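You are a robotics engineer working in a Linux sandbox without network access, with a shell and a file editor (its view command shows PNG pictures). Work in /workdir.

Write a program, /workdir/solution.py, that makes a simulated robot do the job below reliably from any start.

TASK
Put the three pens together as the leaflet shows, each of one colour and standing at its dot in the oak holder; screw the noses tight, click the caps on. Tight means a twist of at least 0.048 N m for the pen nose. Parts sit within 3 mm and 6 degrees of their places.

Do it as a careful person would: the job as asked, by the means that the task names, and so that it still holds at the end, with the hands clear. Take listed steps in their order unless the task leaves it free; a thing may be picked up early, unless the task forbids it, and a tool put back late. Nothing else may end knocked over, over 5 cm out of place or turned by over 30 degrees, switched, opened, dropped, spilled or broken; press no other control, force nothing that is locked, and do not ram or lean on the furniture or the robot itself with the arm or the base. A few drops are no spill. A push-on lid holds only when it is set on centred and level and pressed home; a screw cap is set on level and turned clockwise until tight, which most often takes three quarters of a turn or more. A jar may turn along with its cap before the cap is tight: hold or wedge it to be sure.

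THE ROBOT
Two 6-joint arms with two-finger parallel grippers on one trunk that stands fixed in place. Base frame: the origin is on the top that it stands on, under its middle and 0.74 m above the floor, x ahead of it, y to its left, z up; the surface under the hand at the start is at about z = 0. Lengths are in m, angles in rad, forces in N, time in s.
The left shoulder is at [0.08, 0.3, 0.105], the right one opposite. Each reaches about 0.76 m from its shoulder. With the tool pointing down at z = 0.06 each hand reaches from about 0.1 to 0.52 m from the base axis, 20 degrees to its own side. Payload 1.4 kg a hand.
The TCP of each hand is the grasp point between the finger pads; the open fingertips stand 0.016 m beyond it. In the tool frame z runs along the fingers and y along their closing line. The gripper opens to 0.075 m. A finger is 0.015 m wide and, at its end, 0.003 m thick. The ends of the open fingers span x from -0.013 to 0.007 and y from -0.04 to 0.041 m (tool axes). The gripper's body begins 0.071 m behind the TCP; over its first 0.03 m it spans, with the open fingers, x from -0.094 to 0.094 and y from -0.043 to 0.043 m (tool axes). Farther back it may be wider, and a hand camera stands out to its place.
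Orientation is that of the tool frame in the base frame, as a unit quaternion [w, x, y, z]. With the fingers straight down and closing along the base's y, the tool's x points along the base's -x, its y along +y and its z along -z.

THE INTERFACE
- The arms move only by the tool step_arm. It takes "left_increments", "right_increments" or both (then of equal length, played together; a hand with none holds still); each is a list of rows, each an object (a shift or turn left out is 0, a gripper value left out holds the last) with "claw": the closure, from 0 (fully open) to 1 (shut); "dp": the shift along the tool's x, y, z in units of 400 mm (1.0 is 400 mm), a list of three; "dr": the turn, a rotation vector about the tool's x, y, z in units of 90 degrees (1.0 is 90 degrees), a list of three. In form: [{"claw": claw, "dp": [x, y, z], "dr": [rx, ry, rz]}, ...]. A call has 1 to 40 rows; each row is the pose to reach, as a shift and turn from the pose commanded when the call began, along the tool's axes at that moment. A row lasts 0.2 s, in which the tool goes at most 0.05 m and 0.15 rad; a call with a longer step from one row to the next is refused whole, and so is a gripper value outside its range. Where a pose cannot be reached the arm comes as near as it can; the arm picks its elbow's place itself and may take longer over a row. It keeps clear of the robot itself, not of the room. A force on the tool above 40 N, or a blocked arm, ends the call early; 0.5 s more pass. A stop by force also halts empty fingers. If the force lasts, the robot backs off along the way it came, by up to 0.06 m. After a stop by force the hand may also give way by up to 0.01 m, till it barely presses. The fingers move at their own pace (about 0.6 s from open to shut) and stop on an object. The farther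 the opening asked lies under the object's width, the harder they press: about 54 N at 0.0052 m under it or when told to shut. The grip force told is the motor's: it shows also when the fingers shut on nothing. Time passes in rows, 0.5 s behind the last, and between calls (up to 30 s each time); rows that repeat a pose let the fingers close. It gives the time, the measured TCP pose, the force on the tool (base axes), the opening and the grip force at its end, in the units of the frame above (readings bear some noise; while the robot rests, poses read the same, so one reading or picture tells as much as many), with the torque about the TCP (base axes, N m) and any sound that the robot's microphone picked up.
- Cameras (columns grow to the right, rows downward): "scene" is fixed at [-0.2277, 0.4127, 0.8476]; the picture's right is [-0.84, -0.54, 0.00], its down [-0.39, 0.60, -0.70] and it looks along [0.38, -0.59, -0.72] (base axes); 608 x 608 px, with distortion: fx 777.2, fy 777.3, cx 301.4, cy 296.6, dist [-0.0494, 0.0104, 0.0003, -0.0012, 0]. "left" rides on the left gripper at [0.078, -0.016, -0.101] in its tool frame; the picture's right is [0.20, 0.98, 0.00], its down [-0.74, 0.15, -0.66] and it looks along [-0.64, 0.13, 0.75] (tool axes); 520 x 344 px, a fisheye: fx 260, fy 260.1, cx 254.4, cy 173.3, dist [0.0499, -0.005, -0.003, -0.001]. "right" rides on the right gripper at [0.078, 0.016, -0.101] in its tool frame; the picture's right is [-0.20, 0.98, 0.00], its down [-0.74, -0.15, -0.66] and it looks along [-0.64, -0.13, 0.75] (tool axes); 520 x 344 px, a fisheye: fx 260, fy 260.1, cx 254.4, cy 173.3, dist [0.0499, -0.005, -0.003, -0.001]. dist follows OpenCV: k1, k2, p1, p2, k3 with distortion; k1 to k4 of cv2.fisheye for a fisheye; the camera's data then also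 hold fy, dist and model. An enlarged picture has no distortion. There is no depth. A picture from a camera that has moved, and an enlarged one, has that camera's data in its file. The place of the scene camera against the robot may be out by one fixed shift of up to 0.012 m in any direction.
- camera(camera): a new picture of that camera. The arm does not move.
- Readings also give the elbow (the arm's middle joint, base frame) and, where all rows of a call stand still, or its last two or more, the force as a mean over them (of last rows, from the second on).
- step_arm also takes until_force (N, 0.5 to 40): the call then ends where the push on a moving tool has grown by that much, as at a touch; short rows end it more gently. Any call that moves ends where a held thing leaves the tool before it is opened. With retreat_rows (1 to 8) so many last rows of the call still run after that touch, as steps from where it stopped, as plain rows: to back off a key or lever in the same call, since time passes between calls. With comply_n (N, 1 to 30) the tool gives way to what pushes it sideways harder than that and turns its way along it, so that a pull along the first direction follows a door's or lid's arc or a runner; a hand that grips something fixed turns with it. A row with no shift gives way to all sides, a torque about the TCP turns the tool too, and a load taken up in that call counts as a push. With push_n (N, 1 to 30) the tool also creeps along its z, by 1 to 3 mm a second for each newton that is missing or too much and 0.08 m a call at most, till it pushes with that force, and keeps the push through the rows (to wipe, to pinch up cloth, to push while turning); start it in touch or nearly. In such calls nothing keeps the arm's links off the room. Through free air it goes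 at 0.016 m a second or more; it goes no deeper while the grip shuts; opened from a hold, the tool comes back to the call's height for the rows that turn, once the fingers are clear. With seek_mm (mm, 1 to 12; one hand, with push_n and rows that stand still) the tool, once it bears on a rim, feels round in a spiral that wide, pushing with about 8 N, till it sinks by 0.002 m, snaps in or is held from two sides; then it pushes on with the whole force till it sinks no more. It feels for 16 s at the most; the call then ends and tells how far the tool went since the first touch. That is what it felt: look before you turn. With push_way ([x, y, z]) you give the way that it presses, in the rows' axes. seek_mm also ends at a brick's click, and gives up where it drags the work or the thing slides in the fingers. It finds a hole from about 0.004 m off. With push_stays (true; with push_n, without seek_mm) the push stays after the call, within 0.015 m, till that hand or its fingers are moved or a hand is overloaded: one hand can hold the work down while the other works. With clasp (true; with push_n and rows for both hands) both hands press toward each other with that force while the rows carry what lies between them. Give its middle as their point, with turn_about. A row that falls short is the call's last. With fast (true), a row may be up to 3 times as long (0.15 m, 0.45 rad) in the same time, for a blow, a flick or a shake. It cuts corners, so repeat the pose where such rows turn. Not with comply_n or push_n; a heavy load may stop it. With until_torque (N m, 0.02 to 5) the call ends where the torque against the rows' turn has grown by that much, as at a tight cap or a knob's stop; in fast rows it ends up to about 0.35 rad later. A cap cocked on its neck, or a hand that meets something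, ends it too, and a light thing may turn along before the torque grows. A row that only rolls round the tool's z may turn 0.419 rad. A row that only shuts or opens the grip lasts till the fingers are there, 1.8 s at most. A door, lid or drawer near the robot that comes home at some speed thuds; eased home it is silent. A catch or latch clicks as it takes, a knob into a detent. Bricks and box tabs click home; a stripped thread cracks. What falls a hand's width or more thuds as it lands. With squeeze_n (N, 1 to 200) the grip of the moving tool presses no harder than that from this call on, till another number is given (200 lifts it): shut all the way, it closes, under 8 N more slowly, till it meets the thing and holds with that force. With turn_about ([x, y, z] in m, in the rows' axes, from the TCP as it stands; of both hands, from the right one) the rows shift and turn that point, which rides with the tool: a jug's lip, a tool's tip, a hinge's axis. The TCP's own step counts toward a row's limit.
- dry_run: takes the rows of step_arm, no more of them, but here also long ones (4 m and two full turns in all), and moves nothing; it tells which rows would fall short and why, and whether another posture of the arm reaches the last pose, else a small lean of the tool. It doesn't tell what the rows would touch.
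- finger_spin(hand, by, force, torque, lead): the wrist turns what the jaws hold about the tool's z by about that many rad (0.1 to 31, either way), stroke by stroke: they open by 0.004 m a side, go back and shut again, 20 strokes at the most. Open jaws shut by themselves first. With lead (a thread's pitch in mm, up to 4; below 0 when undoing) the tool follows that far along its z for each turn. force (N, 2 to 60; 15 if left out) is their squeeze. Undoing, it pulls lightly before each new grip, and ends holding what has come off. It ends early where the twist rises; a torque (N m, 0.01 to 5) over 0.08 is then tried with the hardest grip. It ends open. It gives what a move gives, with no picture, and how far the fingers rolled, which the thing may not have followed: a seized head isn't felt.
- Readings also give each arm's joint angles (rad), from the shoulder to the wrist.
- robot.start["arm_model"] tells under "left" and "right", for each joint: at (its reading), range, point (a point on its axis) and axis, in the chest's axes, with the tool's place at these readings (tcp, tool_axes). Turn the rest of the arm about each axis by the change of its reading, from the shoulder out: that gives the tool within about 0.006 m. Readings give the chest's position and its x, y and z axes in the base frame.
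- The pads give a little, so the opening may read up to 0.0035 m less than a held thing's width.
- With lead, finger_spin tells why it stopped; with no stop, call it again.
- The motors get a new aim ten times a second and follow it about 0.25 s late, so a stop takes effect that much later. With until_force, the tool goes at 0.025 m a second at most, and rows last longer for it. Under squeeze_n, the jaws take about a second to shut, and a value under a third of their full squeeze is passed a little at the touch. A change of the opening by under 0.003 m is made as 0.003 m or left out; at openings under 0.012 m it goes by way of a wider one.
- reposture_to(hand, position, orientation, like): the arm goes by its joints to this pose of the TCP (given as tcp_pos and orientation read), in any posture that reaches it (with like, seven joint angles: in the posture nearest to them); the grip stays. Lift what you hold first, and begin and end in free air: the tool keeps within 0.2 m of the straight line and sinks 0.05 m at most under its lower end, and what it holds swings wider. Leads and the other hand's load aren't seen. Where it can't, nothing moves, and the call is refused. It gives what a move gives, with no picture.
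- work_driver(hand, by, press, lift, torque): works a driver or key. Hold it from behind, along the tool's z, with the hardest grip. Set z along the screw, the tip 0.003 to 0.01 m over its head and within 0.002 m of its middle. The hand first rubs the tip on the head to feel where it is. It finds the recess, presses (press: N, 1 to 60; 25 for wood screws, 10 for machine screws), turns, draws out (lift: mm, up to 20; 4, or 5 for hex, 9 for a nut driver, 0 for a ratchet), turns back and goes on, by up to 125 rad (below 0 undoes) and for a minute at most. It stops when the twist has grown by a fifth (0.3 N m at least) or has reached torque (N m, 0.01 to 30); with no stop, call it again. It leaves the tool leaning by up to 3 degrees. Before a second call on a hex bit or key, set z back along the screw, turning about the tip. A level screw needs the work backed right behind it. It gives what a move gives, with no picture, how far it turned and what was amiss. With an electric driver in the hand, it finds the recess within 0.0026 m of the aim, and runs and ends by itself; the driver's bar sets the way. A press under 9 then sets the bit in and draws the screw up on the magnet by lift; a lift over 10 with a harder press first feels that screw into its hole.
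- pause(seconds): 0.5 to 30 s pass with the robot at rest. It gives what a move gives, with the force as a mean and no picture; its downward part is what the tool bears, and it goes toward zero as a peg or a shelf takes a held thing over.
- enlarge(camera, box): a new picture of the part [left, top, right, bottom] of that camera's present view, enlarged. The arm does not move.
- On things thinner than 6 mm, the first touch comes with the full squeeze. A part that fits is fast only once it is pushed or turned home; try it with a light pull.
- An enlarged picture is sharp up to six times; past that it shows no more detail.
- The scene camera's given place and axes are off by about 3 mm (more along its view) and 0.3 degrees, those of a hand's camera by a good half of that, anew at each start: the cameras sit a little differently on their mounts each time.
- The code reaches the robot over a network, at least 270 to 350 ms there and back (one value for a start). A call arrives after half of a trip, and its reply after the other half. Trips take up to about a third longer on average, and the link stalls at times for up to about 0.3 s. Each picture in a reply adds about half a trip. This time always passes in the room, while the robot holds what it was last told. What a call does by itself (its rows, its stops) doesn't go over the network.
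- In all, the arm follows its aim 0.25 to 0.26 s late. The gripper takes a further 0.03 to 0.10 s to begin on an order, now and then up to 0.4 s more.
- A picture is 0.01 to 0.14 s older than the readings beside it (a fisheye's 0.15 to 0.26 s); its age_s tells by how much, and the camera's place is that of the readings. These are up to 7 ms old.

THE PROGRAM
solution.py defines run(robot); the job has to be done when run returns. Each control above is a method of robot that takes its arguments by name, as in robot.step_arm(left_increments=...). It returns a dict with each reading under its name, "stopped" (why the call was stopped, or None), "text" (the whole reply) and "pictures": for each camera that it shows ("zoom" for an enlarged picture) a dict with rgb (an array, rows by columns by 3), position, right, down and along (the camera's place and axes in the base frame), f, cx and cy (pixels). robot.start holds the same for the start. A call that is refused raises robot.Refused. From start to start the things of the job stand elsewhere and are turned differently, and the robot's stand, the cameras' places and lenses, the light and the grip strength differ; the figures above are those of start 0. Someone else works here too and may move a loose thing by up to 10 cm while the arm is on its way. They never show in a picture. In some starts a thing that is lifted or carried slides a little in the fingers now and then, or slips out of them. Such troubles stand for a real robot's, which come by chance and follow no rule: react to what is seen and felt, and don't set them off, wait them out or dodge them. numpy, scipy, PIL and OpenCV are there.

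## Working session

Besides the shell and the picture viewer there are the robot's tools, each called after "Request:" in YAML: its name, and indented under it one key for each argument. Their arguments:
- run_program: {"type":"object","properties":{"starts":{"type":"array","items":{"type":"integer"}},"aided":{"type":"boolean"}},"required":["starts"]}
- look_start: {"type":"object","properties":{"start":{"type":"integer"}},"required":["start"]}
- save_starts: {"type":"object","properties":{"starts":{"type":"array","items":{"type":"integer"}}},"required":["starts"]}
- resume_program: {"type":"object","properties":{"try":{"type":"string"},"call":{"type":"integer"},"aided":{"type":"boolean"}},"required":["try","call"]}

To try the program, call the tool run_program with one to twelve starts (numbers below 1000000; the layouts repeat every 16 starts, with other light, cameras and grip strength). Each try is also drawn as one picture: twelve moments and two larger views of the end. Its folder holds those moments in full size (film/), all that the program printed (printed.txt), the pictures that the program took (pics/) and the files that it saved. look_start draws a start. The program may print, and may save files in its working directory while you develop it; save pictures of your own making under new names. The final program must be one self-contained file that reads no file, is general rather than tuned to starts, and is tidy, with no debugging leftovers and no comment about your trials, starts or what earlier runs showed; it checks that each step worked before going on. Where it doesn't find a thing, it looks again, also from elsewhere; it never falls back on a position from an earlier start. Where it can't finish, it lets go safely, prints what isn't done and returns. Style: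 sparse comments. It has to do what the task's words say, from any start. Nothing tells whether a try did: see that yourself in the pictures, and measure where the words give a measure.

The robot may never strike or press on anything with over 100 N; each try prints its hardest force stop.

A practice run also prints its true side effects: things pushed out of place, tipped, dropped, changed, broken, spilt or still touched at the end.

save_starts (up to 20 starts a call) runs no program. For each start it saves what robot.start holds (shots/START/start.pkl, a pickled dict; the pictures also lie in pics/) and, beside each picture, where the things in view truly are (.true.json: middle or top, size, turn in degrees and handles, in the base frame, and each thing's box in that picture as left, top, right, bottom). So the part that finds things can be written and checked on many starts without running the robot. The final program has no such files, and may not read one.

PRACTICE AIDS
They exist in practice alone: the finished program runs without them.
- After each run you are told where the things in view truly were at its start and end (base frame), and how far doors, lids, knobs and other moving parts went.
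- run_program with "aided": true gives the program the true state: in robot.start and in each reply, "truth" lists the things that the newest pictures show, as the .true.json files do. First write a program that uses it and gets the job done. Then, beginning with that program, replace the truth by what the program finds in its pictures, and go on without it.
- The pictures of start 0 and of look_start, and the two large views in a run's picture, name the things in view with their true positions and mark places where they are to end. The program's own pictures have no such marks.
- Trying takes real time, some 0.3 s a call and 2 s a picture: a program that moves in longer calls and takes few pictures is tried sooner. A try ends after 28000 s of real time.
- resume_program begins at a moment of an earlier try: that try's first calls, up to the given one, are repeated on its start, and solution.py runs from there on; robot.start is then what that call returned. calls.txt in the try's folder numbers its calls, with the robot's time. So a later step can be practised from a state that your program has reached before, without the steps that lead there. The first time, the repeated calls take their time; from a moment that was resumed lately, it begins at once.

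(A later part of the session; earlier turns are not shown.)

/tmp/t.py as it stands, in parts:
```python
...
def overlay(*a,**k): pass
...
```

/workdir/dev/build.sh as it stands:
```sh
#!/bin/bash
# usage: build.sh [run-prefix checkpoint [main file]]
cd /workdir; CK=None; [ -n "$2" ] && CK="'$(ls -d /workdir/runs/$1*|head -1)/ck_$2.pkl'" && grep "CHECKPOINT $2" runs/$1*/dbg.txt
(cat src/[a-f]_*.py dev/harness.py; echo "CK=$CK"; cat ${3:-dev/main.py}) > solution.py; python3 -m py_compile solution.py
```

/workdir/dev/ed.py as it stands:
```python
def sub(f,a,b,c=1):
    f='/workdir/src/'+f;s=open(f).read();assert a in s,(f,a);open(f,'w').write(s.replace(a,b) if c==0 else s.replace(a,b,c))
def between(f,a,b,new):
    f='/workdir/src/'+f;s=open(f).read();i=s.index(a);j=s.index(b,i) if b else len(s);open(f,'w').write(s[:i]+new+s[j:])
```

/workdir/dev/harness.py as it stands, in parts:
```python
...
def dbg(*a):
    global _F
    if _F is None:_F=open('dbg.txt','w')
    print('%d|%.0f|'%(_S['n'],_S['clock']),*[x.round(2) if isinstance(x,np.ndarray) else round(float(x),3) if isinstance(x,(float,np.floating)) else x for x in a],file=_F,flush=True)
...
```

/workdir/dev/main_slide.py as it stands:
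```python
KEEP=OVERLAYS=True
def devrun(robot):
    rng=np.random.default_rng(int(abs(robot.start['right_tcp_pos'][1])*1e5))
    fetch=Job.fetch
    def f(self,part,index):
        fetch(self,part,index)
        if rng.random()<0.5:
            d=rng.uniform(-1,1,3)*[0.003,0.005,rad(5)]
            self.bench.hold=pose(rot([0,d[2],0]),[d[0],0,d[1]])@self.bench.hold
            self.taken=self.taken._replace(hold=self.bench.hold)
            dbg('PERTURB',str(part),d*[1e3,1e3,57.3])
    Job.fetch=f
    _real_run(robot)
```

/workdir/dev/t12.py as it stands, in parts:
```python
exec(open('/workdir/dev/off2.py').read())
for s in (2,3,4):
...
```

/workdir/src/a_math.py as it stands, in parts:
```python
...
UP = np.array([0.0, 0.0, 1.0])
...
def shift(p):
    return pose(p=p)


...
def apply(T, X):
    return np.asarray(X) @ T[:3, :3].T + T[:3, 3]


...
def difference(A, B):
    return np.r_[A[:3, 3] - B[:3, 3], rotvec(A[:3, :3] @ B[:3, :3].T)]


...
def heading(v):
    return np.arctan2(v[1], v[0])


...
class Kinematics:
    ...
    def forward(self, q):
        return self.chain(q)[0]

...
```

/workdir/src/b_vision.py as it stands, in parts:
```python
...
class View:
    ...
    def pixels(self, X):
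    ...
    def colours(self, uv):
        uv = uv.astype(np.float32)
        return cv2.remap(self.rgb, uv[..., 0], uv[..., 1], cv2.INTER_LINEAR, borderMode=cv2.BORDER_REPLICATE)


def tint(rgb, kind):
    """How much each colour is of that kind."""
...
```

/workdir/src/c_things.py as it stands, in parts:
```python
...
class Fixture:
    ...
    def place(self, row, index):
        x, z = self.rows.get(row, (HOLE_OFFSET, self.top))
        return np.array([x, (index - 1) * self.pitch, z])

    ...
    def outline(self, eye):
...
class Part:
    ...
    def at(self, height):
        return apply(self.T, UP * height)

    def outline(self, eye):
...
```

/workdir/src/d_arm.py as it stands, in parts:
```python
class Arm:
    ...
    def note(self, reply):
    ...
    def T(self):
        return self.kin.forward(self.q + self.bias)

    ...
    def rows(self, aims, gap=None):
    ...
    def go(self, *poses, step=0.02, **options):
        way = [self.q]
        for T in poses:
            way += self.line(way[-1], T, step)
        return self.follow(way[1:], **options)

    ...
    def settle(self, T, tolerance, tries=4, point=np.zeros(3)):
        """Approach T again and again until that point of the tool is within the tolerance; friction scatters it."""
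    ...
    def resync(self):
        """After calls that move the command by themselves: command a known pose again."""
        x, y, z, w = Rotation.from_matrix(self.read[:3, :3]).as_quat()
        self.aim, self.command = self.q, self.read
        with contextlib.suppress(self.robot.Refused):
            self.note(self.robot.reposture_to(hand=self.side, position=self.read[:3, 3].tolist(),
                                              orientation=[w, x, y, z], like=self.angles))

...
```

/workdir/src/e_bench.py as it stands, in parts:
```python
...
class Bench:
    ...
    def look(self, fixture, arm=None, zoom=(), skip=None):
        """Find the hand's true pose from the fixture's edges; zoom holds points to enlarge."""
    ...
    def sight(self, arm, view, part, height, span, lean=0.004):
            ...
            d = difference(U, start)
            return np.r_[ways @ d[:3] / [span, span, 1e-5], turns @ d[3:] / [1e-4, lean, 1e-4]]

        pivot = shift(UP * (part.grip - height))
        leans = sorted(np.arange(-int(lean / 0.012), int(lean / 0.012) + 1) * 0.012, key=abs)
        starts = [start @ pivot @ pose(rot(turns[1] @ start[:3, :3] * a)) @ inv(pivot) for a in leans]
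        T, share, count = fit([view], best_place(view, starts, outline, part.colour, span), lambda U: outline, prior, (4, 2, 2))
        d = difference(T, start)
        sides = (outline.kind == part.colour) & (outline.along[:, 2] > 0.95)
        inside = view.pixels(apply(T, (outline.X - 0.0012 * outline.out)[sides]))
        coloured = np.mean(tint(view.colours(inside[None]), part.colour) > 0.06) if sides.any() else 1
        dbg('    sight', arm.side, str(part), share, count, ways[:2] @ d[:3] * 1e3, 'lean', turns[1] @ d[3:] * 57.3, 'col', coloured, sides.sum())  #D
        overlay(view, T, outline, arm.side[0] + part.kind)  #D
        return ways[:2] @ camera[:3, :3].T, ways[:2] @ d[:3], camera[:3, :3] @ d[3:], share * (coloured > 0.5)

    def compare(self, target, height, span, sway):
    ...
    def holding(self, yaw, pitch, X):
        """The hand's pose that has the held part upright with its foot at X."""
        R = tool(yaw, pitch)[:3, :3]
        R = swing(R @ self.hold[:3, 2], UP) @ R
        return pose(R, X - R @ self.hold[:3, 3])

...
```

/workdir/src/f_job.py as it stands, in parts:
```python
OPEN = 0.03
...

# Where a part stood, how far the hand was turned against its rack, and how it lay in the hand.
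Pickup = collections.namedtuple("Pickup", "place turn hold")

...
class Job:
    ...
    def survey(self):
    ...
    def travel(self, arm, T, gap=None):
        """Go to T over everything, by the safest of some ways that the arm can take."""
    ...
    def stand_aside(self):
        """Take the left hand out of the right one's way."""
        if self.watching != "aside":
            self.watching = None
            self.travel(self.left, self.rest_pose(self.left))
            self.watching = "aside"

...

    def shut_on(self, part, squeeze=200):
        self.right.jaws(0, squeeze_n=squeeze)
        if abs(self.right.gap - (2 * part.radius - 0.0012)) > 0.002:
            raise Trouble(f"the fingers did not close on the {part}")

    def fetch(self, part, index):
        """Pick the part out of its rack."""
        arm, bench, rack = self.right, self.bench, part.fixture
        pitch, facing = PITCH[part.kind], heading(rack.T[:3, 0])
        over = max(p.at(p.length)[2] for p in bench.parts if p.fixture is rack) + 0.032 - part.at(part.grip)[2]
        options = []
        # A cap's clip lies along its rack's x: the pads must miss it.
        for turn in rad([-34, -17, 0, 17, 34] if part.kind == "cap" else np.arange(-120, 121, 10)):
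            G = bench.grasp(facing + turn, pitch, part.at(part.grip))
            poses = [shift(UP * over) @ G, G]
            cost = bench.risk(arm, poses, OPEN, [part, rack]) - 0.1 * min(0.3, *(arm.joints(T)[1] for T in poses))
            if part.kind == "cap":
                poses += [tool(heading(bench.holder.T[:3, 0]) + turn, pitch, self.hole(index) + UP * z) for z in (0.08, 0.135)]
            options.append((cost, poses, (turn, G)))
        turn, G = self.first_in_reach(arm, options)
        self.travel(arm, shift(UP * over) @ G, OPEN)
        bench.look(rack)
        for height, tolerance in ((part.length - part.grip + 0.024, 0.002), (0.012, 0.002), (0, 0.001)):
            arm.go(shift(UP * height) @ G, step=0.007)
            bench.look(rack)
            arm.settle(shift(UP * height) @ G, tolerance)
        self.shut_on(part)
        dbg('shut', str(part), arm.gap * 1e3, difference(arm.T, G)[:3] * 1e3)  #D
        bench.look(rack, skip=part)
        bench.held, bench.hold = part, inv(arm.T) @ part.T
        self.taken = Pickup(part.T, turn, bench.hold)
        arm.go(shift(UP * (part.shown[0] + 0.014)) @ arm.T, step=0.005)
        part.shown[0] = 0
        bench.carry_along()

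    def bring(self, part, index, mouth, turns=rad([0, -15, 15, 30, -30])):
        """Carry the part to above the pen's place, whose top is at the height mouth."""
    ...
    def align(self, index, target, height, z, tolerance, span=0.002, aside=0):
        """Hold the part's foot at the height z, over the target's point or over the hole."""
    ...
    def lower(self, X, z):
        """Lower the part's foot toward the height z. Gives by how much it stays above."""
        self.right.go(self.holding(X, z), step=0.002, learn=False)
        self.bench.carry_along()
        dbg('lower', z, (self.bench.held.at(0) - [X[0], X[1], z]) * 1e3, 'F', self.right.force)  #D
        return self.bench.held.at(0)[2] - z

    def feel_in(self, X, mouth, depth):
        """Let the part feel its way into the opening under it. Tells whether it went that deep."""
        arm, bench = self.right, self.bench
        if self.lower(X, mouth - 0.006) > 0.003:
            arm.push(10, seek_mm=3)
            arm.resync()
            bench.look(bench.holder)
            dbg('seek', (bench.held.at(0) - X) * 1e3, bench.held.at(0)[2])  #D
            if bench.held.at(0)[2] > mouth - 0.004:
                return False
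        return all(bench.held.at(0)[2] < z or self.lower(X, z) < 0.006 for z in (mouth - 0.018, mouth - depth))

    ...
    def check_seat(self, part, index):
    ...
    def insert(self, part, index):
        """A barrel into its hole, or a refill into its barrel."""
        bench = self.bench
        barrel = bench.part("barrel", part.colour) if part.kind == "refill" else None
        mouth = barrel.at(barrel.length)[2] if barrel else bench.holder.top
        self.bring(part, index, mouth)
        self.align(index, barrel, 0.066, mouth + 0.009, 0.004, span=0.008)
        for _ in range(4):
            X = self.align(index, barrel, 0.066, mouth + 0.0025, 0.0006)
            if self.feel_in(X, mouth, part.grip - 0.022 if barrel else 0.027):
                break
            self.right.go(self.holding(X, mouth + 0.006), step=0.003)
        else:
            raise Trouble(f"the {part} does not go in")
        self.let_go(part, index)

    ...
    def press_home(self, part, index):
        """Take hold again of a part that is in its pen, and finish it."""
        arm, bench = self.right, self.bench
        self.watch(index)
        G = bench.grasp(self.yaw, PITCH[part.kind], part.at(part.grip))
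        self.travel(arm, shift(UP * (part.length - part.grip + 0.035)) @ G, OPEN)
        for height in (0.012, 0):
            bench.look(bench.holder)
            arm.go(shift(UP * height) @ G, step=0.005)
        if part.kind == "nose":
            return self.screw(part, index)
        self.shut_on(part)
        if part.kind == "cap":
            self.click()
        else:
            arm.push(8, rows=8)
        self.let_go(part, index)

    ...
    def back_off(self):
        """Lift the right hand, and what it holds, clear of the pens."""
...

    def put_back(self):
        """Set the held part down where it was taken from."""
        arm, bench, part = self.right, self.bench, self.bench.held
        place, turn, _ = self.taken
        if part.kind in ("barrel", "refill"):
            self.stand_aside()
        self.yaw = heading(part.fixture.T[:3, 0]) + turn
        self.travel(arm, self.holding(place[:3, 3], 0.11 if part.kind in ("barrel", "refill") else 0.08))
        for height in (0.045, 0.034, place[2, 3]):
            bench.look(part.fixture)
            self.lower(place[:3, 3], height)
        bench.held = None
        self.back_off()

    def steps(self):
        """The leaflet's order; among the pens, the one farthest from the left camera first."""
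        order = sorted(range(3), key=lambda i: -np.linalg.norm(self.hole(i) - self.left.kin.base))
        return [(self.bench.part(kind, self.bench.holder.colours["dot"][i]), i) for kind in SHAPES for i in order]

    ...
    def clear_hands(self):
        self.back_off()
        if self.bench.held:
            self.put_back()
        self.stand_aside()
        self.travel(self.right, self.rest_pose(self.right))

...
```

```bash
cd /workdir; cat > /tmp/e.py <<'E'
import sys; sys.path.insert(0,'/workdir/dev')
from ed import *
between('e_bench.py','        sides = (outline.kind == part.colour)','        overlay(view, T, outline, arm.side','''        band = (outline.kind == part.colour) & (outline.along[:, 2] > 0.95)
        # Steel edges match almost anything, so a refill's band must show its colour too.
        if part.steel and band.any():
            middle = view.pixels(apply(T, (outline.X - part.radius * outline.out)[band]))
            share *= np.median(tint(view.colours(middle[None]), part.colour)) > 0.07
            dbg('    band', band.sum(), np.median(tint(view.colours(middle[None]), part.colour)))  #D
        dbg('    sight', arm.side, str(part), share, count, ways[:2] @ d[:3] * 1e3, 'lean', turns[1] @ d[3:] * 57.3)  #D
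''')
sub('e_bench.py','share * (coloured > 0.5)\n','share\n')
sub('f_job.py','''        self.travel(arm, shift(UP * over) @ G, OPEN)
        bench.look(rack)
        for height, tolerance in ((part.length - part.grip + 0.024, 0.002), (0.012, 0.002), (0, 0.001)):
            arm.go(shift(UP * height) @ G, step=0.007)
            bench.look(rack)
            arm.settle(shift(UP * height) @ G, tolerance)
''','''        self.come_down(rack, G, (over, part.length - part.grip + 0.024, 0.012, 0), OPEN)
''')
sub('f_job.py','''    def shut_on(self''','''    def come_down(self, fixture, T, heights, gap=None):
        """Take the right hand to the first height over T and down through the others, finding it anew at each."""
        self.travel(self.right, shift(UP * heights[0]) @ T, gap)
        self.bench.look(fixture)
        for height in heights[1:]:
            self.right.go(shift(UP * height) @ T, step=0.007)
            self.bench.look(fixture)
            self.right.settle(shift(UP * height) @ T, 0.001 if height == heights[-1] else 0.002)

    def shut_on(self''')
sub('f_job.py','''        self.travel(arm, shift(UP * (part.length - part.grip + 0.035)) @ G, OPEN)
        for height in (0.012, 0):
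            bench.look(bench.holder)
            arm.go(shift(UP * height) @ G, step=0.005)
''','''        self.come_down(bench.holder, G, (part.length - part.grip + 0.035, 0.012, 0), OPEN)
''')
sub('f_job.py','self.taken = Pickup(part.T, turn, bench.hold)','self.taken = Pickup(part.at(0), over, turn, bench.hold)')
sub('f_job.py','''# Where a part stood, how far the hand was turned against its rack, and how it lay in the hand.
Pickup = collections.namedtuple("Pickup", "place turn hold")''','''# Where a part stood, from what height and at what turn against its rack it was taken, and how it lay in the hand.
Pickup = collections.namedtuple("Pickup", "place over turn hold")''')
between('f_job.py','    def put_back','    def steps','''    def put_back(self):
        """Set the held part down where it was taken from."""
        bench, part = self.bench, self.bench.held
        rack, (place, over, turn, _) = part.fixture, self.taken
        depth = rack.top - place[2]
        if part.kind in ("barrel", "refill"):
            self.stand_aside()
        self.yaw = heading(rack.T[:3, 0]) + turn
        self.come_down(rack, self.holding(place, rack.top), (over - depth, 0.025, 0.014 if depth < 0.01 else 0.004))
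        if depth < 0.01 or not self.feel_in(rack, place, rack.top, depth):
            self.lower(place, rack.top)
        bench.held = None
        self.back_off()

''')
sub('f_job.py','def feel_in(self, X, mouth, depth):','def feel_in(self, fixture, X, mouth, depth):')
sub('f_job.py','''            arm.resync()
            bench.look(bench.holder)
            dbg('seek\'''','''            arm.resync()
            bench.look(fixture)
            dbg('seek\'''')
sub('f_job.py','if self.feel_in(X, mouth,','if self.feel_in(bench.holder, X, mouth,')
E
python3 /tmp/e.py
cat > dev/main_back.py <<'E'
KEEP=OVERLAYS=True
def devrun(robot):
    job=Job(robot);_S['job']=job
    job.survey()
    steps=job.steps()
    k=int(abs(robot.start['right_tcp_pos'][1])*1e4)%3
    for part,index in steps[k::3]:
        if part.kind in('barrel','refill'): job.stand_aside()
        job.fetch(part,index)
        if part.kind=='barrel':
            job.insert(part,index);job.check_seat(part,index);continue
        if part.kind=='refill':
            b=job.bench.part('barrel',part.colour)
            job.bring(part,index,0.082)
            job.align(index,b,0.066,0.091,0.004,span=0.008)
            job.align(index,b,0.066,0.0845,0.0006)
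        job.back_off()
        job.put_back()
        dbg('PUT BACK',str(part))
    part,index=steps[(k+1)%3]
    job.stand_aside();job.fetch(part,index);job.clear_hands()
E
dev/build.sh "" "" dev/main_back.py
```

```text
(no output)
```

Request:
run_program:
  starts: [28,29,30]

```text
start 28: the program ran to its end; ended at 440 s after 281 calls; force stops 0; side effects: none; picture: runs/050_start28/film.png
truly, at the start (base frame, m): pen barrel middle [0.217, 0.075, 0.043], turned -90.0 degrees; pen refill middle [0.153, 0.025, 0.057], turned -90.0 degrees; pen barrel middle [0.217, 0.025, 0.043], turned -90.0 degrees; pen refill middle [0.153, 0.075, 0.057], turned -90.0 degrees; pen barrel middle [0.217, 0.125, 0.043], turned -90.0 degrees; pen refill middle [0.153, 0.125, 0.057], turned -90.0 degrees; pen nose middle [0.153, -0.445, 0.03], turned -90.0 degrees; pen cap middle [0.218, -0.395, 0.042], turned -90.0 degrees; pen nose middle [0.153, -0.345, 0.03], turned -90.0 degrees; pen cap middle [0.218, -0.345, 0.042], turned -90.0 degrees; pen nose middle [0.153, -0.395, 0.03], turned -90.0 degrees; pen cap middle [0.218, -0.445, 0.042], turned -90.0 degrees; magazine file middle [0.475, -0.68, 0.155], turned -92.0 degrees; leaflet middle [0.453, -0.112, 0.133], turned -104.0 degrees
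truly, at the end (base frame, m): pen barrel middle [0.217, 0.076, 0.043], turned -89.0 degrees; pen refill middle [0.153, 0.025, 0.057], turned -90.0 degrees; pen barrel middle [0.193, -0.16, 0.044], turned -89.0 degrees; pen refill middle [0.152, 0.075, 0.057], turned -104.0 degrees; pen barrel middle [0.217, 0.125, 0.043], turned -90.0 degrees; pen refill middle [0.153, 0.125, 0.057], turned -90.0 degrees; pen nose middle [0.153, -0.445, 0.03], turned -90.0 degrees; pen cap middle [0.218, -0.395, 0.042], turned -90.0 degrees; pen nose middle [0.152, -0.345, 0.03], turned -90.0 degrees; pen cap middle [0.218, -0.345, 0.042], turned -90.0 degrees; pen nose middle [0.153, -0.395, 0.03], turned -90.0 degrees; pen cap middle [0.218, -0.445, 0.042], turned -90.0 degrees; leaflet middle [0.453, -0.112, 0.133], turned -104.0 degrees
EXC Refused('row 34 steps farther than a row can; nothing moved')

start 29: the program ran to its end; ended at 359 s after 229 calls; force stops 0; side effects: none; picture: runs/050_start29/film.png
truly, at the start (base frame, m): pen barrel middle [0.217, 0.075, 0.043], turned -90.0 degrees; pen refill middle [0.153, 0.025, 0.057], turned -90.0 degrees; pen barrel middle [0.217, 0.025, 0.043], turned -90.0 degrees; pen refill middle [0.153, 0.075, 0.057], turned -90.0 degrees; pen barrel middle [0.217, 0.125, 0.043], turned -90.0 degrees; pen refill middle [0.153, 0.125, 0.057], turned -90.0 degrees; pen nose middle [0.153, -0.445, 0.03], turned -90.0 degrees; pen cap middle [0.218, -0.395, 0.042], turned -90.0 degrees; pen nose middle [0.153, -0.345, 0.03], turned -90.0 degrees; pen cap middle [0.218, -0.345, 0.042], turned -90.0 degrees; pen nose middle [0.153, -0.395, 0.03], turned -90.0 degrees; pen cap middle [0.218, -0.445, 0.042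], turned -90.0 degrees; magazine file middle [0.475, -0.68, 0.155], turned -92.0 degrees; leaflet middle [0.458, -0.135, 0.133], turned -86.0 degrees
truly, at the end (base frame, m): pen barrel middle [0.217, 0.075, 0.043], turned -88.0 degrees; pen refill middle [0.153, 0.025, 0.057], turned -90.0 degrees; pen barrel middle [0.193, -0.16, 0.044], turned -90.0 degrees; pen refill middle [0.153, 0.075, 0.057], turned -90.0 degrees; pen barrel middle [0.217, 0.125, 0.043], turned -90.0 degrees; pen refill middle [0.153, 0.125, 0.057], turned -90.0 degrees; pen nose middle [0.153, -0.445, 0.03], turned -90.0 degrees; pen cap middle [0.218, -0.395, 0.042], turned -90.0 degrees; pen nose middle [0.153, -0.345, 0.03], turned -90.0 degrees; pen cap middle [0.218, -0.345, 0.042], turned -90.0 degrees; pen nose middle [0.153, -0.395, 0.03], turned -90.0 degrees; pen cap middle [0.218, -0.445, 0.042], turned -90.0 degrees; leaflet middle [0.458, -0.135, 0.133], turned -86.0 degrees

start 30: the program ran to its end; ended at 253 s after 165 calls; force stops 0; side effects: none; picture: runs/050_start30/film.png
truly, at the start (base frame, m): pen barrel middle [0.217, 0.075, 0.043], turned -90.0 degrees; pen refill middle [0.153, 0.025, 0.057], turned -90.0 degrees; pen barrel middle [0.217, 0.025, 0.043], turned -90.0 degrees; pen refill middle [0.153, 0.075, 0.057], turned -90.0 degrees; pen barrel middle [0.217, 0.125, 0.043], turned -90.0 degrees; pen refill middle [0.153, 0.125, 0.057], turned -90.0 degrees; pen nose middle [0.153, -0.445, 0.03], turned -90.0 degrees; pen cap middle [0.218, -0.395, 0.042], turned -90.0 degrees; pen nose middle [0.153, -0.345, 0.03], turned -90.0 degrees; pen cap middle [0.218, -0.345, 0.042], turned -90.0 degrees; pen nose middle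 [0.153, -0.395, 0.03], turned -90.0 degrees; pen cap middle [0.218, -0.445, 0.042], turned -90.0 degrees; leaflet middle [0.381, -0.283, 0.133], turned -96.0 degrees; magazine file middle [0.475, -0.68, 0.155], turned -92.0 degrees
truly, at the end (base frame, m): pen barrel middle [0.217, 0.075, 0.043], turned -90.0 degrees; pen refill middle [0.153, 0.025, 0.057], turned -90.0 degrees; pen barrel middle [0.193, -0.16, 0.044], turned -90.0 degrees; pen refill middle [0.151, 0.075, 0.057], turned -79.0 degrees; pen barrel middle [0.217, 0.125, 0.043], turned -90.0 degrees; pen refill middle [0.153, 0.125, 0.057], turned -90.0 degrees; pen nose middle [0.153, -0.445, 0.03], turned -90.0 degrees; pen cap middle [0.218, -0.395, 0.042], turned -90.0 degrees; pen nose middle [0.153, -0.345, 0.03], turned -90.0 degrees; pen cap middle [0.218, -0.345, 0.042], turned -90.0 degrees; pen nose middle [0.153, -0.395, 0.03], turned -90.0 degrees; pen cap middle [0.218, -0.445, 0.042], turned -90.0 degrees; leaflet middle [0.381, -0.283, 0.133], turned -96.0 degrees
EXC Refused('row 12 steps farther than a row can; nothing moved')
```

```bash
cd /workdir; for s in 28 30; do tail -20 runs/050_start$s/dbg.txt | cut -c1-150 | grep -v "^ *\^\|~~"; done; grep -h "band\|PUT\|refill \|lower\|seek" runs/050_start2[89]/dbg.txt | cut -c1-130
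```

```text
274|428| lower 0.022 [-0.69 -0.14  1.09] F [1.1 3.4 2.7]
275|430| lower 0.01 [-0.41 -0.08  1.28] F [0.2 0.7 2.9]
276|432| lower 0.005 [-0.52  0.    2.79] F [1.8 3.  2.3]
280|438| travel right [ 0.22 -0.34  0.17] cost 0.035 35 top 0.225
281|438| EXC Traceback (most recent call last):
  File "solution.py", line 576, in follow
    reply = self.play([*aims, aims[-1], aims[-1]], gap, **options)
  File "solution.py", line 546, in play
    reply = self.note(self.robot.step_arm(**{self.side + "_increments": self.rows(some, gap)}, **options))
  File "solution.py", line 1455, in g
    r=f(**k)
    return self._answer()
Refused: row 34 steps farther than a row can; nothing moved

281|438| real time 204.786 cpu 26.281
160|231| choice right 0.737 -58.469 [ 144.1  -347.51  103.  ] 0.008
161|231| travel right [ 0.14 -0.35  0.1 ] cost 0.048 48 top 0.243
164|250|   look right cap rack True 0.089 38 [ 0.99  2.41  3.49  1.25  1.24 -2.63]
164|250|   look AGAIN 0.749 278 [-8.81  5.68  7.4   4.04  3.84 -0.28]
165|250| EXC Traceback (most recent call last):
  File "solution.py", line 576, in follow
    reply = self.play([*aims, aims[-1], aims[-1]], gap, **options)
  File "solution.py", line 546, in play
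    reply = self.note(self.robot.step_arm(**{self.side + "_increments": self.rows(some, gap)}, **options))
  File "solution.py", line 1455, in g
    r=f(**k)
    return self._answer()
Refused: row 12 steps farther than a row can; nothing moved

165|250| real time 118.447 cpu 15.798
60|97| lower 0.028 [-0.13  0.04 -0.59] F [0.1 0.6 2.2]
61|100| lower 0.016 [ 0.11 -0.11 -0.69] F [1.3 0.5 2.8]
62|102| lower 0.007 [ 0.53 -0.08  0.13] F [-0.4  1.8  4. ]
86|145| shut red refill 4.4 [ 0.77 -0.26 -3.25]
101|166|     band 5 0.348
101|166|     sight right red refill 0.892 74 [-0.15  0.36] lean -0.064
101|166|     band 10 0.358
101|166|     sight left red refill 0.989 87 [-1.08  0.63] lean -0.448
101|166| align red refill 0 [-2.85  1.57 -0.79] tilt [0.09 0.1 ]
106|171|     band 10 0.353
106|171|     sight right red refill 0.875 77 [0.04 1.08] lean -0.01
106|171|     band 13 0.331
106|171|     sight left red refill 0.989 90 [0.38 0.15] lean -0.283
106|171| align red refill 0 [ 1.1   0.16 -0.31] tilt [-0.53 -0.22]
113|179|     band 10 0.361
113|179|     sight right red refill 0.92 81 [0.02 1.25] lean 0.017
113|179|     band 11 0.348
113|179|     sight left red refill 0.978 87 [-0.54  0.24] lean 0.099
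113|179| align red refill 1 [ 1.29 -0.74  0.05] tilt [-0.14 -0.07]
119|185|     band 11 0.355
119|185|     sight right red refill 0.933 83 [-0.02  1.5 ] lean 0.015
119|185|     band 12 0.346
119|185|     sight left red refill 0.956 86 [0.31 0.17] lean -0.122
119|185| align red refill 2 [ 0.88 -0.61 -0.64] tilt [-0.05  0.11]
127|196|     band 10 0.353
127|196|     sight right red refill 0.841 74 [0.03 0.73] lean 0.015
127|196|     band 10 0.359
127|196|     sight left red refill 0.977 86 [-0.52  0.49] lean -0.063
127|196| align red refill 3 [-0.49  0.96  0.65] tilt [-0.03 -0.04]
139|215|     band 13 0.36
139|215|     sight right red refill 0.89 81 [-0.02  0.87] lean 0.01
139|215|     band 10 0.349
139|215|     sight left red refill 0.977 86 [0.01 0.37] lean -0.114
139|215| align red refill 4 [-0.02  0.45 -0.06] tilt [-0.1  -0.02]
157|254| lower 0.022 [-0.43 -0.35  2.66] F [1.2 1.  2.8]
158|256| lower 0.01 [ 0.45 -1.06  3.06] F [-0.4  1.2  2.7]
159|259| lower 0.005 [ 0.14 -0.85  5.08] F [0.6 0.4 2.4]
162|265| PUT BACK red refill
205|317| lower 0.012 [-0.29  0.27  0.02] F [ 1.5 -0.2  6.3]
208|323| PUT BACK red nose
241|369| lower 0.012 [ 0.15 -0.22  0.21] F [ 0.  -1.1  6.1]
244|375| PUT BACK red cap
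274|428| lower 0.022 [-0.69 -0.14  1.09] F [1.1 3.4 2.7]
275|430| lower 0.01 [-0.41 -0.08  1.28] F [0.2 0.7 2.9]
276|432| lower 0.005 [-0.52  0.    2.79] F [1.8 3.  2.3]
49|80| lower 0.028 [-0.18  0.3  -0.24] F [0.2 0.4 2.7]
50|82| lower 0.016 [-0.22  0.05 -1.34] F [-0.2  0.1  2.7]
51|84| lower 0.007 [-0.01  0.02 -0.51] F [-1.7  1.7  4.8]
74|125| shut red refill 4.6 [-0.93 -0.25 -0.71]
89|147|     band 8 0.31
89|147|     sight right red refill 0.953 82 [0.76 0.17] lean -0.229
89|147|     band 14 0.309
89|147|     sight left red refill 0.989 91 [0.12 0.4 ] lean -0.644
89|147| align red refill 0 [-0.07  1.56  1.34] tilt [-0.96 -0.55]
96|155|     band 10 0.318
96|155|     sight right red refill 0.943 83 [0.01 0.43] lean -0.108
96|155|     band 15 0.314
96|155|     sight left red refill 0.978 91 [-0.14  0.1 ] lean -0.184
96|155| align red refill 0 [ 0.08 -0.46  0.76] tilt [-0.29  0.26]
108|181| lower 0.022 [-0.42  0.71 -0.51] F [0.4 4.5 1.9]
109|184| lower 0.01 [-0.55  0.66  0.3 ] F [0.1 2.4 1.5]
110|185| lower 0.005 [-0.5   0.46  0.21] F [0.5 2.4 2.1]
113|192| PUT BACK red refill
160|244| lower 0.012 [ 0.7  -0.11  0.14] F [0.3 0.6 1.8]
163|250| PUT BACK red nose
191|287| lower 0.012 [0.67 0.2  1.43] F [-0.5 -2.1  2.7]
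194|293| PUT BACK red cap
220|337| lower 0.022 [-0.65 -1.45  5.53] F [1.8 6.5 7.3]
223|342| seek [0.36 0.32 0.07] 0.005
224|344| lower 0.005 [0.89 0.23 0.2 ] F [-1.7 -8.5 -2.3]
```

```bash
cd /workdir; grep -n "choice right" runs/050_start30/dbg.txt | tail -2; grep -h -B3 "shut .* nose" runs/048_start1[6-9]/dbg.txt | head -0; for s in 16 17 18 19; do grep -A3 "CHECKPOINT 0[678]" runs/048_start$s/dbg.txt | grep "choice right" | cut -c1-90; done; python3 - <<'E'
import pickle,numpy as np
for s in (28,30):
    L=pickle.load(open('/workdir/runs/050_start%d/log.pkl'%s,'rb'))
    for n,name,k,r in L[-4:]:
        print(n,name,r.get('right_joint angles'),r.get('right_tcp_pos'), r['text'][:150].replace('\n',' ') if name=='dry_run' else '')
E
grep -h "look right cap rack True" runs/048*/dbg.txt | awk '{printf "%s ",$7}' | cut -c1-900
```

```text
64:82|130| choice right 0.0 1.557 [ 186.12 -155.73  169.65] 0.008
115:160|231| choice right 0.737 -58.469 [ 144.1  -347.51  103.  ] 0.008
362|551| choice right 0.317 -88.436 [ 150.2  -395.78  103.  ] 0.008
565|921| choice right 0.397 -58.434 [ 148.93 -346.09  103.  ] 0.008
755|1313| choice right 0.018 -78.435 [ 151.6  -445.86  103.  ] 0.008
379|586| choice right 0.308 -88.929 [ 153.57 -396.9   103.  ] 0.008
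644|1068| choice right 0.395 -58.927 [ 152.55 -346.67  103.  ] 0.008
861|1511| choice right 0.017 -78.928 [ 154.49 -446.81  103.  ] 0.008
331|505| choice right 0.31 -87.603 [ 165.07 -397.55  103.  ] 0.008
563|918| choice right 0.397 -57.601 [ 163.04 -347.84  103.  ] 0.008
751|1297| choice right 0.02 -77.602 [ 167.16 -447.6   103.  ] 0.008
348|521| choice right 0.311 -90.961 [ 148.43 -396.73  103.  ] 0.008
577|937| choice right 0.394 -60.958 [ 149.34 -347.01  103.  ] 0.008
770|1334| choice right 0.016 -90.961 [ 147.62 -446.72  103.  ] 0.008
277 reposture_to [1.169, 0.496, 0.0, 1.428, 1.117, 1.85, 1.119] [0.224, 0.067, 0.0636] 
278 step_arm [1.171, 0.496, 0.0, 1.428, 1.117, 1.85, 1.119] [0.2237, 0.0673, 0.0636] 
279 step_arm [1.169, 0.494, 0.0, 1.234, 1.311, 1.85, 1.117] [0.2238, 0.0674, 0.113] 
280 dry_run None None every row is in reach
161 dry_run None None every row is in reach
162 step_arm [-0.853, -0.846, 0.0, 1.998, 1.449, 1.377, 0.141] [0.1584, -0.3549, 0.2097] 
163 step_arm [-0.665, -0.531, 0.0, 2.278, 1.337, 1.571, 0.363] [0.1569, -0.356, 0.1066] 
164 camera None None 
0.658 0.756 0.633 0.596 0.694 0.847 0.751 0.765 0.739 0.673 0.78 0.914 0.645 0.754 0.62 0.621 0.629 0.733 0.749 0.768 0.68 0.461 0.721 0.876 0.702 0.78 0.659 0.627 0.765 0.816 0.762 0.746 0.799 0.651 0.795 0.908 0.634 0.751 0.627 0.614 0.653 0.765 0.715 0.72 0.724 0.65 0.779 0.906 0.739 0.787 0.7 0.655 0.781 0.889 0.748 0.762 0.06 0.654 0.808 0.797 0.731 0.755 0.799 0.665 0.775 0.915 
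```

```bash
cd /workdir; cat > /tmp/e.py <<'E'
import sys; sys.path.insert(0,'/workdir/dev')
from ed import *
between('d_arm.py','        aims = np.clip(aims, self.kin.limits','            reply = self.note(self.robot.step_arm(**{self.side + "_increments": self.rows(some','''        way, last = [self.aim], self.command
        for q in np.clip(aims, self.kin.limits[:, 0] + 0.003, self.kin.limits[:, 1] - 0.003):
            T = self.kin.forward(q)
            jump, last = difference(T, last), T
            count = int(max(np.linalg.norm(jump[:3]) / 0.035, np.linalg.norm(jump[3:]) / 0.135))
            if count and len(way) > 1: dbg('  SPLIT', len(way), len(aims), q - way[-1])  #D
            way += list(np.linspace(way[-1], q, count + 2)[1:])
        for first in range(1, len(way), 40):
            some = way[first:first + 40]
''')
E
python3 /tmp/e.py; sed -n '/def play/,/return reply/p' src/d_arm.py; dev/build.sh "" "" dev/main_slide.py
```

```text
    def play(self, aims, gap=None, **options):
        way, last = [self.aim], self.command
        for q in np.clip(aims, self.kin.limits[:, 0] + 0.003, self.kin.limits[:, 1] - 0.003):
            T = self.kin.forward(q)
            jump, last = difference(T, last), T
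            count = int(max(np.linalg.norm(jump[:3]) / 0.035, np.linalg.norm(jump[3:]) / 0.135))
            if count and len(way) > 1: dbg('  SPLIT', len(way), len(aims), q - way[-1])  #D
            way += list(np.linspace(way[-1], q, count + 2)[1:])
        for first in range(1, len(way), 40):
            some = way[first:first + 40]
            reply = self.note(self.robot.step_arm(**{self.side + "_increments": self.rows(some, gap)}, **options))
            self.aim = some[-1]
            self.command = self.kin.forward(self.aim)
            if reply["stopped"]:
                self.aim, self.command = self.q, self.read
                break
            if "out of reach" in reply["text"]:
                self.resync()
                return dict(reply, stopped="out of reach")
        return reply
```

Request:
run_program:
  starts: [28,29,30,31,32,33,34,35]

```text
start 28: the program ran to its end; ended at 2137 s after 1204 calls; force stops 0; side effects: none; picture: runs/051_start28/film.png
truly, at the start (base frame, m): pen barrel middle [0.217, 0.075, 0.043], turned -90.0 degrees; pen refill middle [0.153, 0.025, 0.057], turned -90.0 degrees; pen barrel middle [0.217, 0.025, 0.043], turned -90.0 degrees; pen refill middle [0.153, 0.075, 0.057], turned -90.0 degrees; pen barrel middle [0.217, 0.125, 0.043], turned -90.0 degrees; pen refill middle [0.153, 0.125, 0.057], turned -90.0 degrees; pen nose middle [0.153, -0.445, 0.03], turned -90.0 degrees; pen cap middle [0.218, -0.395, 0.042], turned -90.0 degrees; pen nose middle [0.153, -0.345, 0.03], turned -90.0 degrees; pen cap middle [0.218, -0.345, 0.042], turned -90.0 degrees; pen nose middle [0.153, -0.395, 0.03], turned -90.0 degrees; pen cap middle [0.218, -0.445, 0.042], turned -90.0 degrees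; magazine file middle [0.475, -0.68, 0.155], turned -92.0 degrees; leaflet middle [0.453, -0.112, 0.133], turned -104.0 degrees
truly, at the end (base frame, m): pen barrel middle [0.193, -0.095, 0.044], turned 98.0 degrees; pen barrel middle [0.193, -0.16, 0.044], turned 168.0 degrees; pen barrel middle [0.193, -0.225, 0.044], turned 83.0 degrees; pen nose middle [0.193, -0.095, 0.09], turned -162.0 degrees; pen cap middle [0.194, -0.095, 0.105], turned -91.0 degrees; pen nose middle [0.193, -0.16, 0.09], turned -92.0 degrees; pen cap middle [0.194, -0.159, 0.105], turned -89.0 degrees; pen nose middle [0.193, -0.225, 0.09], turned -46.0 degrees; pen cap middle [0.194, -0.225, 0.105], turned -90.0 degrees; leaflet middle [0.453, -0.112, 0.133], turned -104.0 degrees
All three pens are assembled.

start 29: the program ran to its end; ended at 2103 s after 1220 calls; force stops 0; side effects: none; picture: runs/051_start29/film.png
truly, at the start (base frame, m): pen barrel middle [0.217, 0.075, 0.043], turned -90.0 degrees; pen refill middle [0.153, 0.025, 0.057], turned -90.0 degrees; pen barrel middle [0.217, 0.025, 0.043], turned -90.0 degrees; pen refill middle [0.153, 0.075, 0.057], turned -90.0 degrees; pen barrel middle [0.217, 0.125, 0.043], turned -90.0 degrees; pen refill middle [0.153, 0.125, 0.057], turned -90.0 degrees; pen nose middle [0.153, -0.445, 0.03], turned -90.0 degrees; pen cap middle [0.218, -0.395, 0.042], turned -90.0 degrees; pen nose middle [0.153, -0.345, 0.03], turned -90.0 degrees; pen cap middle [0.218, -0.345, 0.042], turned -90.0 degrees; pen nose middle [0.153, -0.395, 0.03], turned -90.0 degrees; pen cap middle [0.218, -0.445, 0.042], turned -90.0 degrees; magazine file middle [0.475, -0.68, 0.155], turned -92.0 degrees; leaflet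 middle [0.458, -0.135, 0.133], turned -86.0 degrees
truly, at the end (base frame, m): pen barrel middle [0.193, -0.095, 0.044], turned 158.0 degrees; pen barrel middle [0.193, -0.16, 0.044], turned 119.0 degrees; pen barrel middle [0.193, -0.225, 0.044], turned 38.0 degrees; pen nose middle [0.193, -0.095, 0.09], turned -76.0 degrees; pen cap middle [0.194, -0.095, 0.105], turned -90.0 degrees; pen nose middle [0.193, -0.16, 0.09], turned -108.0 degrees; pen cap middle [0.194, -0.16, 0.105], turned -90.0 degrees; pen nose middle [0.193, -0.225, 0.09], turned -92.0 degrees; pen cap middle [0.194, -0.225, 0.105], turned -90.0 degrees; leaflet middle [0.458, -0.135, 0.133], turned -86.0 degrees
All three pens are assembled.

start 30: the program ran to its end; ended at 2183 s after 1215 calls; force stops 1, the hardest at 40 N; side effects: none; picture: runs/051_start30/film.png
truly, at the start (base frame, m): pen barrel middle [0.217, 0.075, 0.043], turned -90.0 degrees; pen refill middle [0.153, 0.025, 0.057], turned -90.0 degrees; pen barrel middle [0.217, 0.025, 0.043], turned -90.0 degrees; pen refill middle [0.153, 0.075, 0.057], turned -90.0 degrees; pen barrel middle [0.217, 0.125, 0.043], turned -90.0 degrees; pen refill middle [0.153, 0.125, 0.057], turned -90.0 degrees; pen nose middle [0.153, -0.445, 0.03], turned -90.0 degrees; pen cap middle [0.218, -0.395, 0.042], turned -90.0 degrees; pen nose middle [0.153, -0.345, 0.03], turned -90.0 degrees; pen cap middle [0.218, -0.345, 0.042], turned -90.0 degrees; pen nose middle [0.153, -0.395, 0.03], turned -90.0 degrees; pen cap middle [0.218, -0.445, 0.042], turned -90.0 degrees; leaflet middle [0.381, -0.283, 0.133], turned -96.0 degrees; magazine file middle [0.475, -0.68, 0.155], turned -92.0 degrees
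truly, at the end (base frame, m): pen barrel middle [0.193, -0.095, 0.044], turned 112.0 degrees; pen barrel middle [0.193, -0.16, 0.044], turned -94.0 degrees; pen barrel middle [0.193, -0.225, 0.044], turned -68.0 degrees; pen nose middle [0.193, -0.095, 0.09], turned -98.0 degrees; pen cap middle [0.194, -0.095, 0.105], turned -90.0 degrees; pen nose middle [0.193, -0.16, 0.09], turned -38.0 degrees; pen cap middle [0.194, -0.16, 0.105], turned -90.0 degrees; pen nose middle [0.193, -0.225, 0.09], turned 164.0 degrees; pen cap middle [0.194, -0.225, 0.105], turned -90.0 degrees; leaflet middle [0.381, -0.283, 0.133], turned -96.0 degrees; magazine file middle [0.475, -0.68, 0.155], turned -92.0 degrees
All three pens are assembled.

start 31: the program ran to its end; ended at 1897 s after 1082 calls; force stops 0; side effects: none; picture: runs/051_start31/film.png
truly, at the start (base frame, m): pen barrel middle [0.217, 0.075, 0.043], turned -90.0 degrees; pen refill middle [0.153, 0.025, 0.057], turned -90.0 degrees; pen barrel middle [0.217, 0.025, 0.043], turned -90.0 degrees; pen refill middle [0.153, 0.075, 0.057], turned -90.0 degrees; pen barrel middle [0.217, 0.125, 0.043], turned -90.0 degrees; pen refill middle [0.153, 0.125, 0.057], turned -90.0 degrees; pen nose middle [0.153, -0.445, 0.03], turned -90.0 degrees; pen cap middle [0.218, -0.395, 0.042], turned -90.0 degrees; pen nose middle [0.153, -0.345, 0.03], turned -90.0 degrees; pen cap middle [0.218, -0.345, 0.042], turned -90.0 degrees; pen nose middle [0.153, -0.395, 0.03], turned -90.0 degrees; pen cap middle [0.218, -0.445, 0.042], turned -90.0 degrees; magazine file middle [0.475, -0.68, 0.155], turned -92.0 degrees; leaflet middle [0.476, -0.234, 0.133], turned -87.0 degrees
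truly, at the end (base frame, m): pen barrel middle [0.193, -0.095, 0.044], turned 126.0 degrees; pen barrel middle [0.193, -0.16, 0.044], turned -172.0 degrees; pen barrel middle [0.193, -0.225, 0.044], turned -33.0 degrees; pen nose middle [0.193, -0.095, 0.09], turned -134.0 degrees; pen cap middle [0.194, -0.095, 0.105], turned -90.0 degrees; pen nose middle [0.193, -0.16, 0.09], turned -81.0 degrees; pen cap middle [0.194, -0.16, 0.105], turned -90.0 degrees; pen nose middle [0.193, -0.225, 0.09], turned 179.0 degrees; pen cap middle [0.194, -0.225, 0.105], turned -89.0 degrees; leaflet middle [0.476, -0.234, 0.133], turned -87.0 degrees; magazine file middle [0.475, -0.68, 0.155], turned -92.0 degrees
All three pens are assembled.

start 32: the program ran to its end; ended at 2802 s after 1570 calls; force stops 0; side effects: none; picture: runs/051_start32/film.png
truly, at the start (base frame, m): pen barrel middle [0.217, 0.075, 0.043], turned -90.0 degrees; pen refill middle [0.153, 0.025, 0.057], turned -90.0 degrees; pen barrel middle [0.217, 0.025, 0.043], turned -90.0 degrees; pen refill middle [0.153, 0.075, 0.057], turned -90.0 degrees; pen barrel middle [0.217, 0.125, 0.043], turned -90.0 degrees; pen refill middle [0.153, 0.125, 0.057], turned -90.0 degrees; pen nose middle [0.153, -0.445, 0.03], turned -90.0 degrees; pen cap middle [0.218, -0.395, 0.042], turned -90.0 degrees; pen nose middle [0.153, -0.345, 0.03], turned -90.0 degrees; pen cap middle [0.218, -0.345, 0.042], turned -90.0 degrees; pen nose middle [0.153, -0.395, 0.03], turned -90.0 degrees; pen cap middle [0.218, -0.445, 0.042], turned -90.0 degrees; magazine file middle [0.475, -0.68, 0.155], turned -92.0 degrees; leaflet middle [0.341, -0.048, 0.133], turned -89.0 degrees
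truly, at the end (base frame, m): pen barrel middle [0.193, -0.095, 0.044], turned 129.0 degrees; pen barrel middle [0.193, -0.16, 0.044], turned 144.0 degrees; pen barrel middle [0.193, -0.225, 0.044], turned -22.0 degrees; pen nose middle [0.193, -0.095, 0.09], turned -94.0 degrees; pen cap middle [0.194, -0.095, 0.105], turned -90.0 degrees; pen nose middle [0.193, -0.16, 0.09], turned -134.0 degrees; pen cap middle [0.194, -0.16, 0.105], turned -90.0 degrees; pen nose middle [0.193, -0.225, 0.09], turned -147.0 degrees; pen cap middle [0.194, -0.225, 0.105], turned -90.0 degrees; leaflet middle [0.341, -0.048, 0.133], turned -89.0 degrees; magazine file middle [0.475, -0.68, 0.155], turned -92.0 degrees
All three pens are assembled.

start 33: the program ran to its end; ended at 1925 s after 1048 calls; force stops 0; side effects: none; picture: runs/051_start33/film.png
truly, at the start (base frame, m): pen barrel middle [0.217, 0.075, 0.043], turned -90.0 degrees; pen refill middle [0.153, 0.025, 0.057], turned -90.0 degrees; pen barrel middle [0.217, 0.025, 0.043], turned -90.0 degrees; pen refill middle [0.153, 0.075, 0.057], turned -90.0 degrees; pen barrel middle [0.217, 0.125, 0.043], turned -90.0 degrees; pen refill middle [0.153, 0.125, 0.057], turned -90.0 degrees; pen nose middle [0.153, -0.445, 0.03], turned -90.0 degrees; pen cap middle [0.218, -0.395, 0.042], turned -90.0 degrees; pen nose middle [0.153, -0.345, 0.03], turned -90.0 degrees; pen cap middle [0.218, -0.345, 0.042], turned -90.0 degrees; pen nose middle [0.153, -0.395, 0.03], turned -90.0 degrees; pen cap middle [0.218, -0.445, 0.042], turned -90.0 degrees; magazine file middle [0.475, -0.68, 0.155], turned -92.0 degrees; leaflet middle [0.419, -0.21, 0.133], turned -88.0 degrees
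truly, at the end (base frame, m): pen barrel middle [0.193, -0.095, 0.044], turned 69.0 degrees; pen barrel middle [0.193, -0.16, 0.044], turned 88.0 degrees; pen barrel middle [0.193, -0.225, 0.044], turned -22.0 degrees; pen nose middle [0.193, -0.095, 0.09], turned -168.0 degrees; pen cap middle [0.194, -0.095, 0.105], turned -90.0 degrees; pen nose middle [0.193, -0.16, 0.09], turned -177.0 degrees; pen cap middle [0.194, -0.16, 0.105], turned -89.0 degrees; pen nose middle [0.193, -0.225, 0.09], turned -149.0 degrees; pen cap middle [0.194, -0.225, 0.105], turned -89.0 degrees; leaflet middle [0.419, -0.21, 0.133], turned -88.0 degrees
All three pens are assembled.

start 34: the program ran to its end; ended at 1901 s after 1058 calls; force stops 0; side effects: none; picture: runs/051_start34/film.png
truly, at the start (base frame, m): pen barrel middle [0.217, 0.075, 0.043], turned -90.0 degrees; pen refill middle [0.153, 0.025, 0.057], turned -90.0 degrees; pen barrel middle [0.217, 0.025, 0.043], turned -90.0 degrees; pen refill middle [0.153, 0.075, 0.057], turned -90.0 degrees; pen barrel middle [0.217, 0.125, 0.043], turned -90.0 degrees; pen refill middle [0.153, 0.125, 0.057], turned -90.0 degrees; pen nose middle [0.153, -0.445, 0.03], turned -90.0 degrees; pen cap middle [0.218, -0.395, 0.042], turned -90.0 degrees; pen nose middle [0.153, -0.345, 0.03], turned -90.0 degrees; pen cap middle [0.218, -0.345, 0.042], turned -90.0 degrees; pen nose middle [0.153, -0.395, 0.03], turned -90.0 degrees; pen cap middle [0.218, -0.445, 0.042], turned -90.0 degrees; leaflet middle [0.392, -0.194, 0.133], turned -101.0 degrees; magazine file middle [0.475, -0.68, 0.155], turned -92.0 degrees
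truly, at the end (base frame, m): pen barrel middle [0.193, -0.095, 0.044], turned 84.0 degrees; pen barrel middle [0.193, -0.16, 0.044], turned -173.0 degrees; pen barrel middle [0.193, -0.225, 0.044], turned 112.0 degrees; pen nose middle [0.193, -0.095, 0.09], turned -176.0 degrees; pen cap middle [0.194, -0.095, 0.105], turned -90.0 degrees; pen nose middle [0.193, -0.16, 0.09], turned -83.0 degrees; pen cap middle [0.194, -0.16, 0.105], turned -90.0 degrees; pen nose middle [0.193, -0.225, 0.09], turned -16.0 degrees; pen cap middle [0.194, -0.225, 0.105], turned -89.0 degrees; leaflet middle [0.392, -0.194, 0.133], turned -101.0 degrees
All three pens are assembled.

start 35: the program ran to its end; ended at 1984 s after 1133 calls; force stops 0; side effects: none; picture: runs/051_start35/film.png
truly, at the start (base frame, m): pen barrel middle [0.217, 0.075, 0.043], turned -90.0 degrees; pen refill middle [0.153, 0.025, 0.057], turned -90.0 degrees; pen barrel middle [0.217, 0.025, 0.043], turned -90.0 degrees; pen refill middle [0.153, 0.075, 0.057], turned -90.0 degrees; pen barrel middle [0.217, 0.125, 0.043], turned -90.0 degrees; pen refill middle [0.153, 0.125, 0.057], turned -90.0 degrees; pen nose middle [0.153, -0.445, 0.03], turned -90.0 degrees; pen cap middle [0.218, -0.395, 0.042], turned -90.0 degrees; pen nose middle [0.153, -0.345, 0.03], turned -90.0 degrees; pen cap middle [0.218, -0.345, 0.042], turned -90.0 degrees; pen nose middle [0.153, -0.395, 0.03], turned -90.0 degrees; pen cap middle [0.218, -0.445, 0.042], turned -90.0 degrees; magazine file middle [0.475, -0.68, 0.155], turned -92.0 degrees; leaflet middle [0.426, -0.152, 0.133], turned -77.0 degrees
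truly, at the end (base frame, m): pen barrel middle [0.193, -0.095, 0.044], turned 69.0 degrees; pen barrel middle [0.193, -0.16, 0.044], turned 161.0 degrees; pen barrel middle [0.193, -0.225, 0.044], turned -6.0 degrees; pen nose middle [0.193, -0.095, 0.09], turned 179.0 degrees; pen cap middle [0.194, -0.095, 0.105], turned -90.0 degrees; pen nose middle [0.193, -0.16, 0.09], turned -98.0 degrees; pen cap middle [0.194, -0.16, 0.105], turned -90.0 degrees; pen nose middle [0.193, -0.225, 0.09], turned -150.0 degrees; pen cap middle [0.194, -0.225, 0.105], turned -90.0 degrees; leaflet middle [0.426, -0.152, 0.133], turned -77.0 degrees
All three pens are assembled.
```

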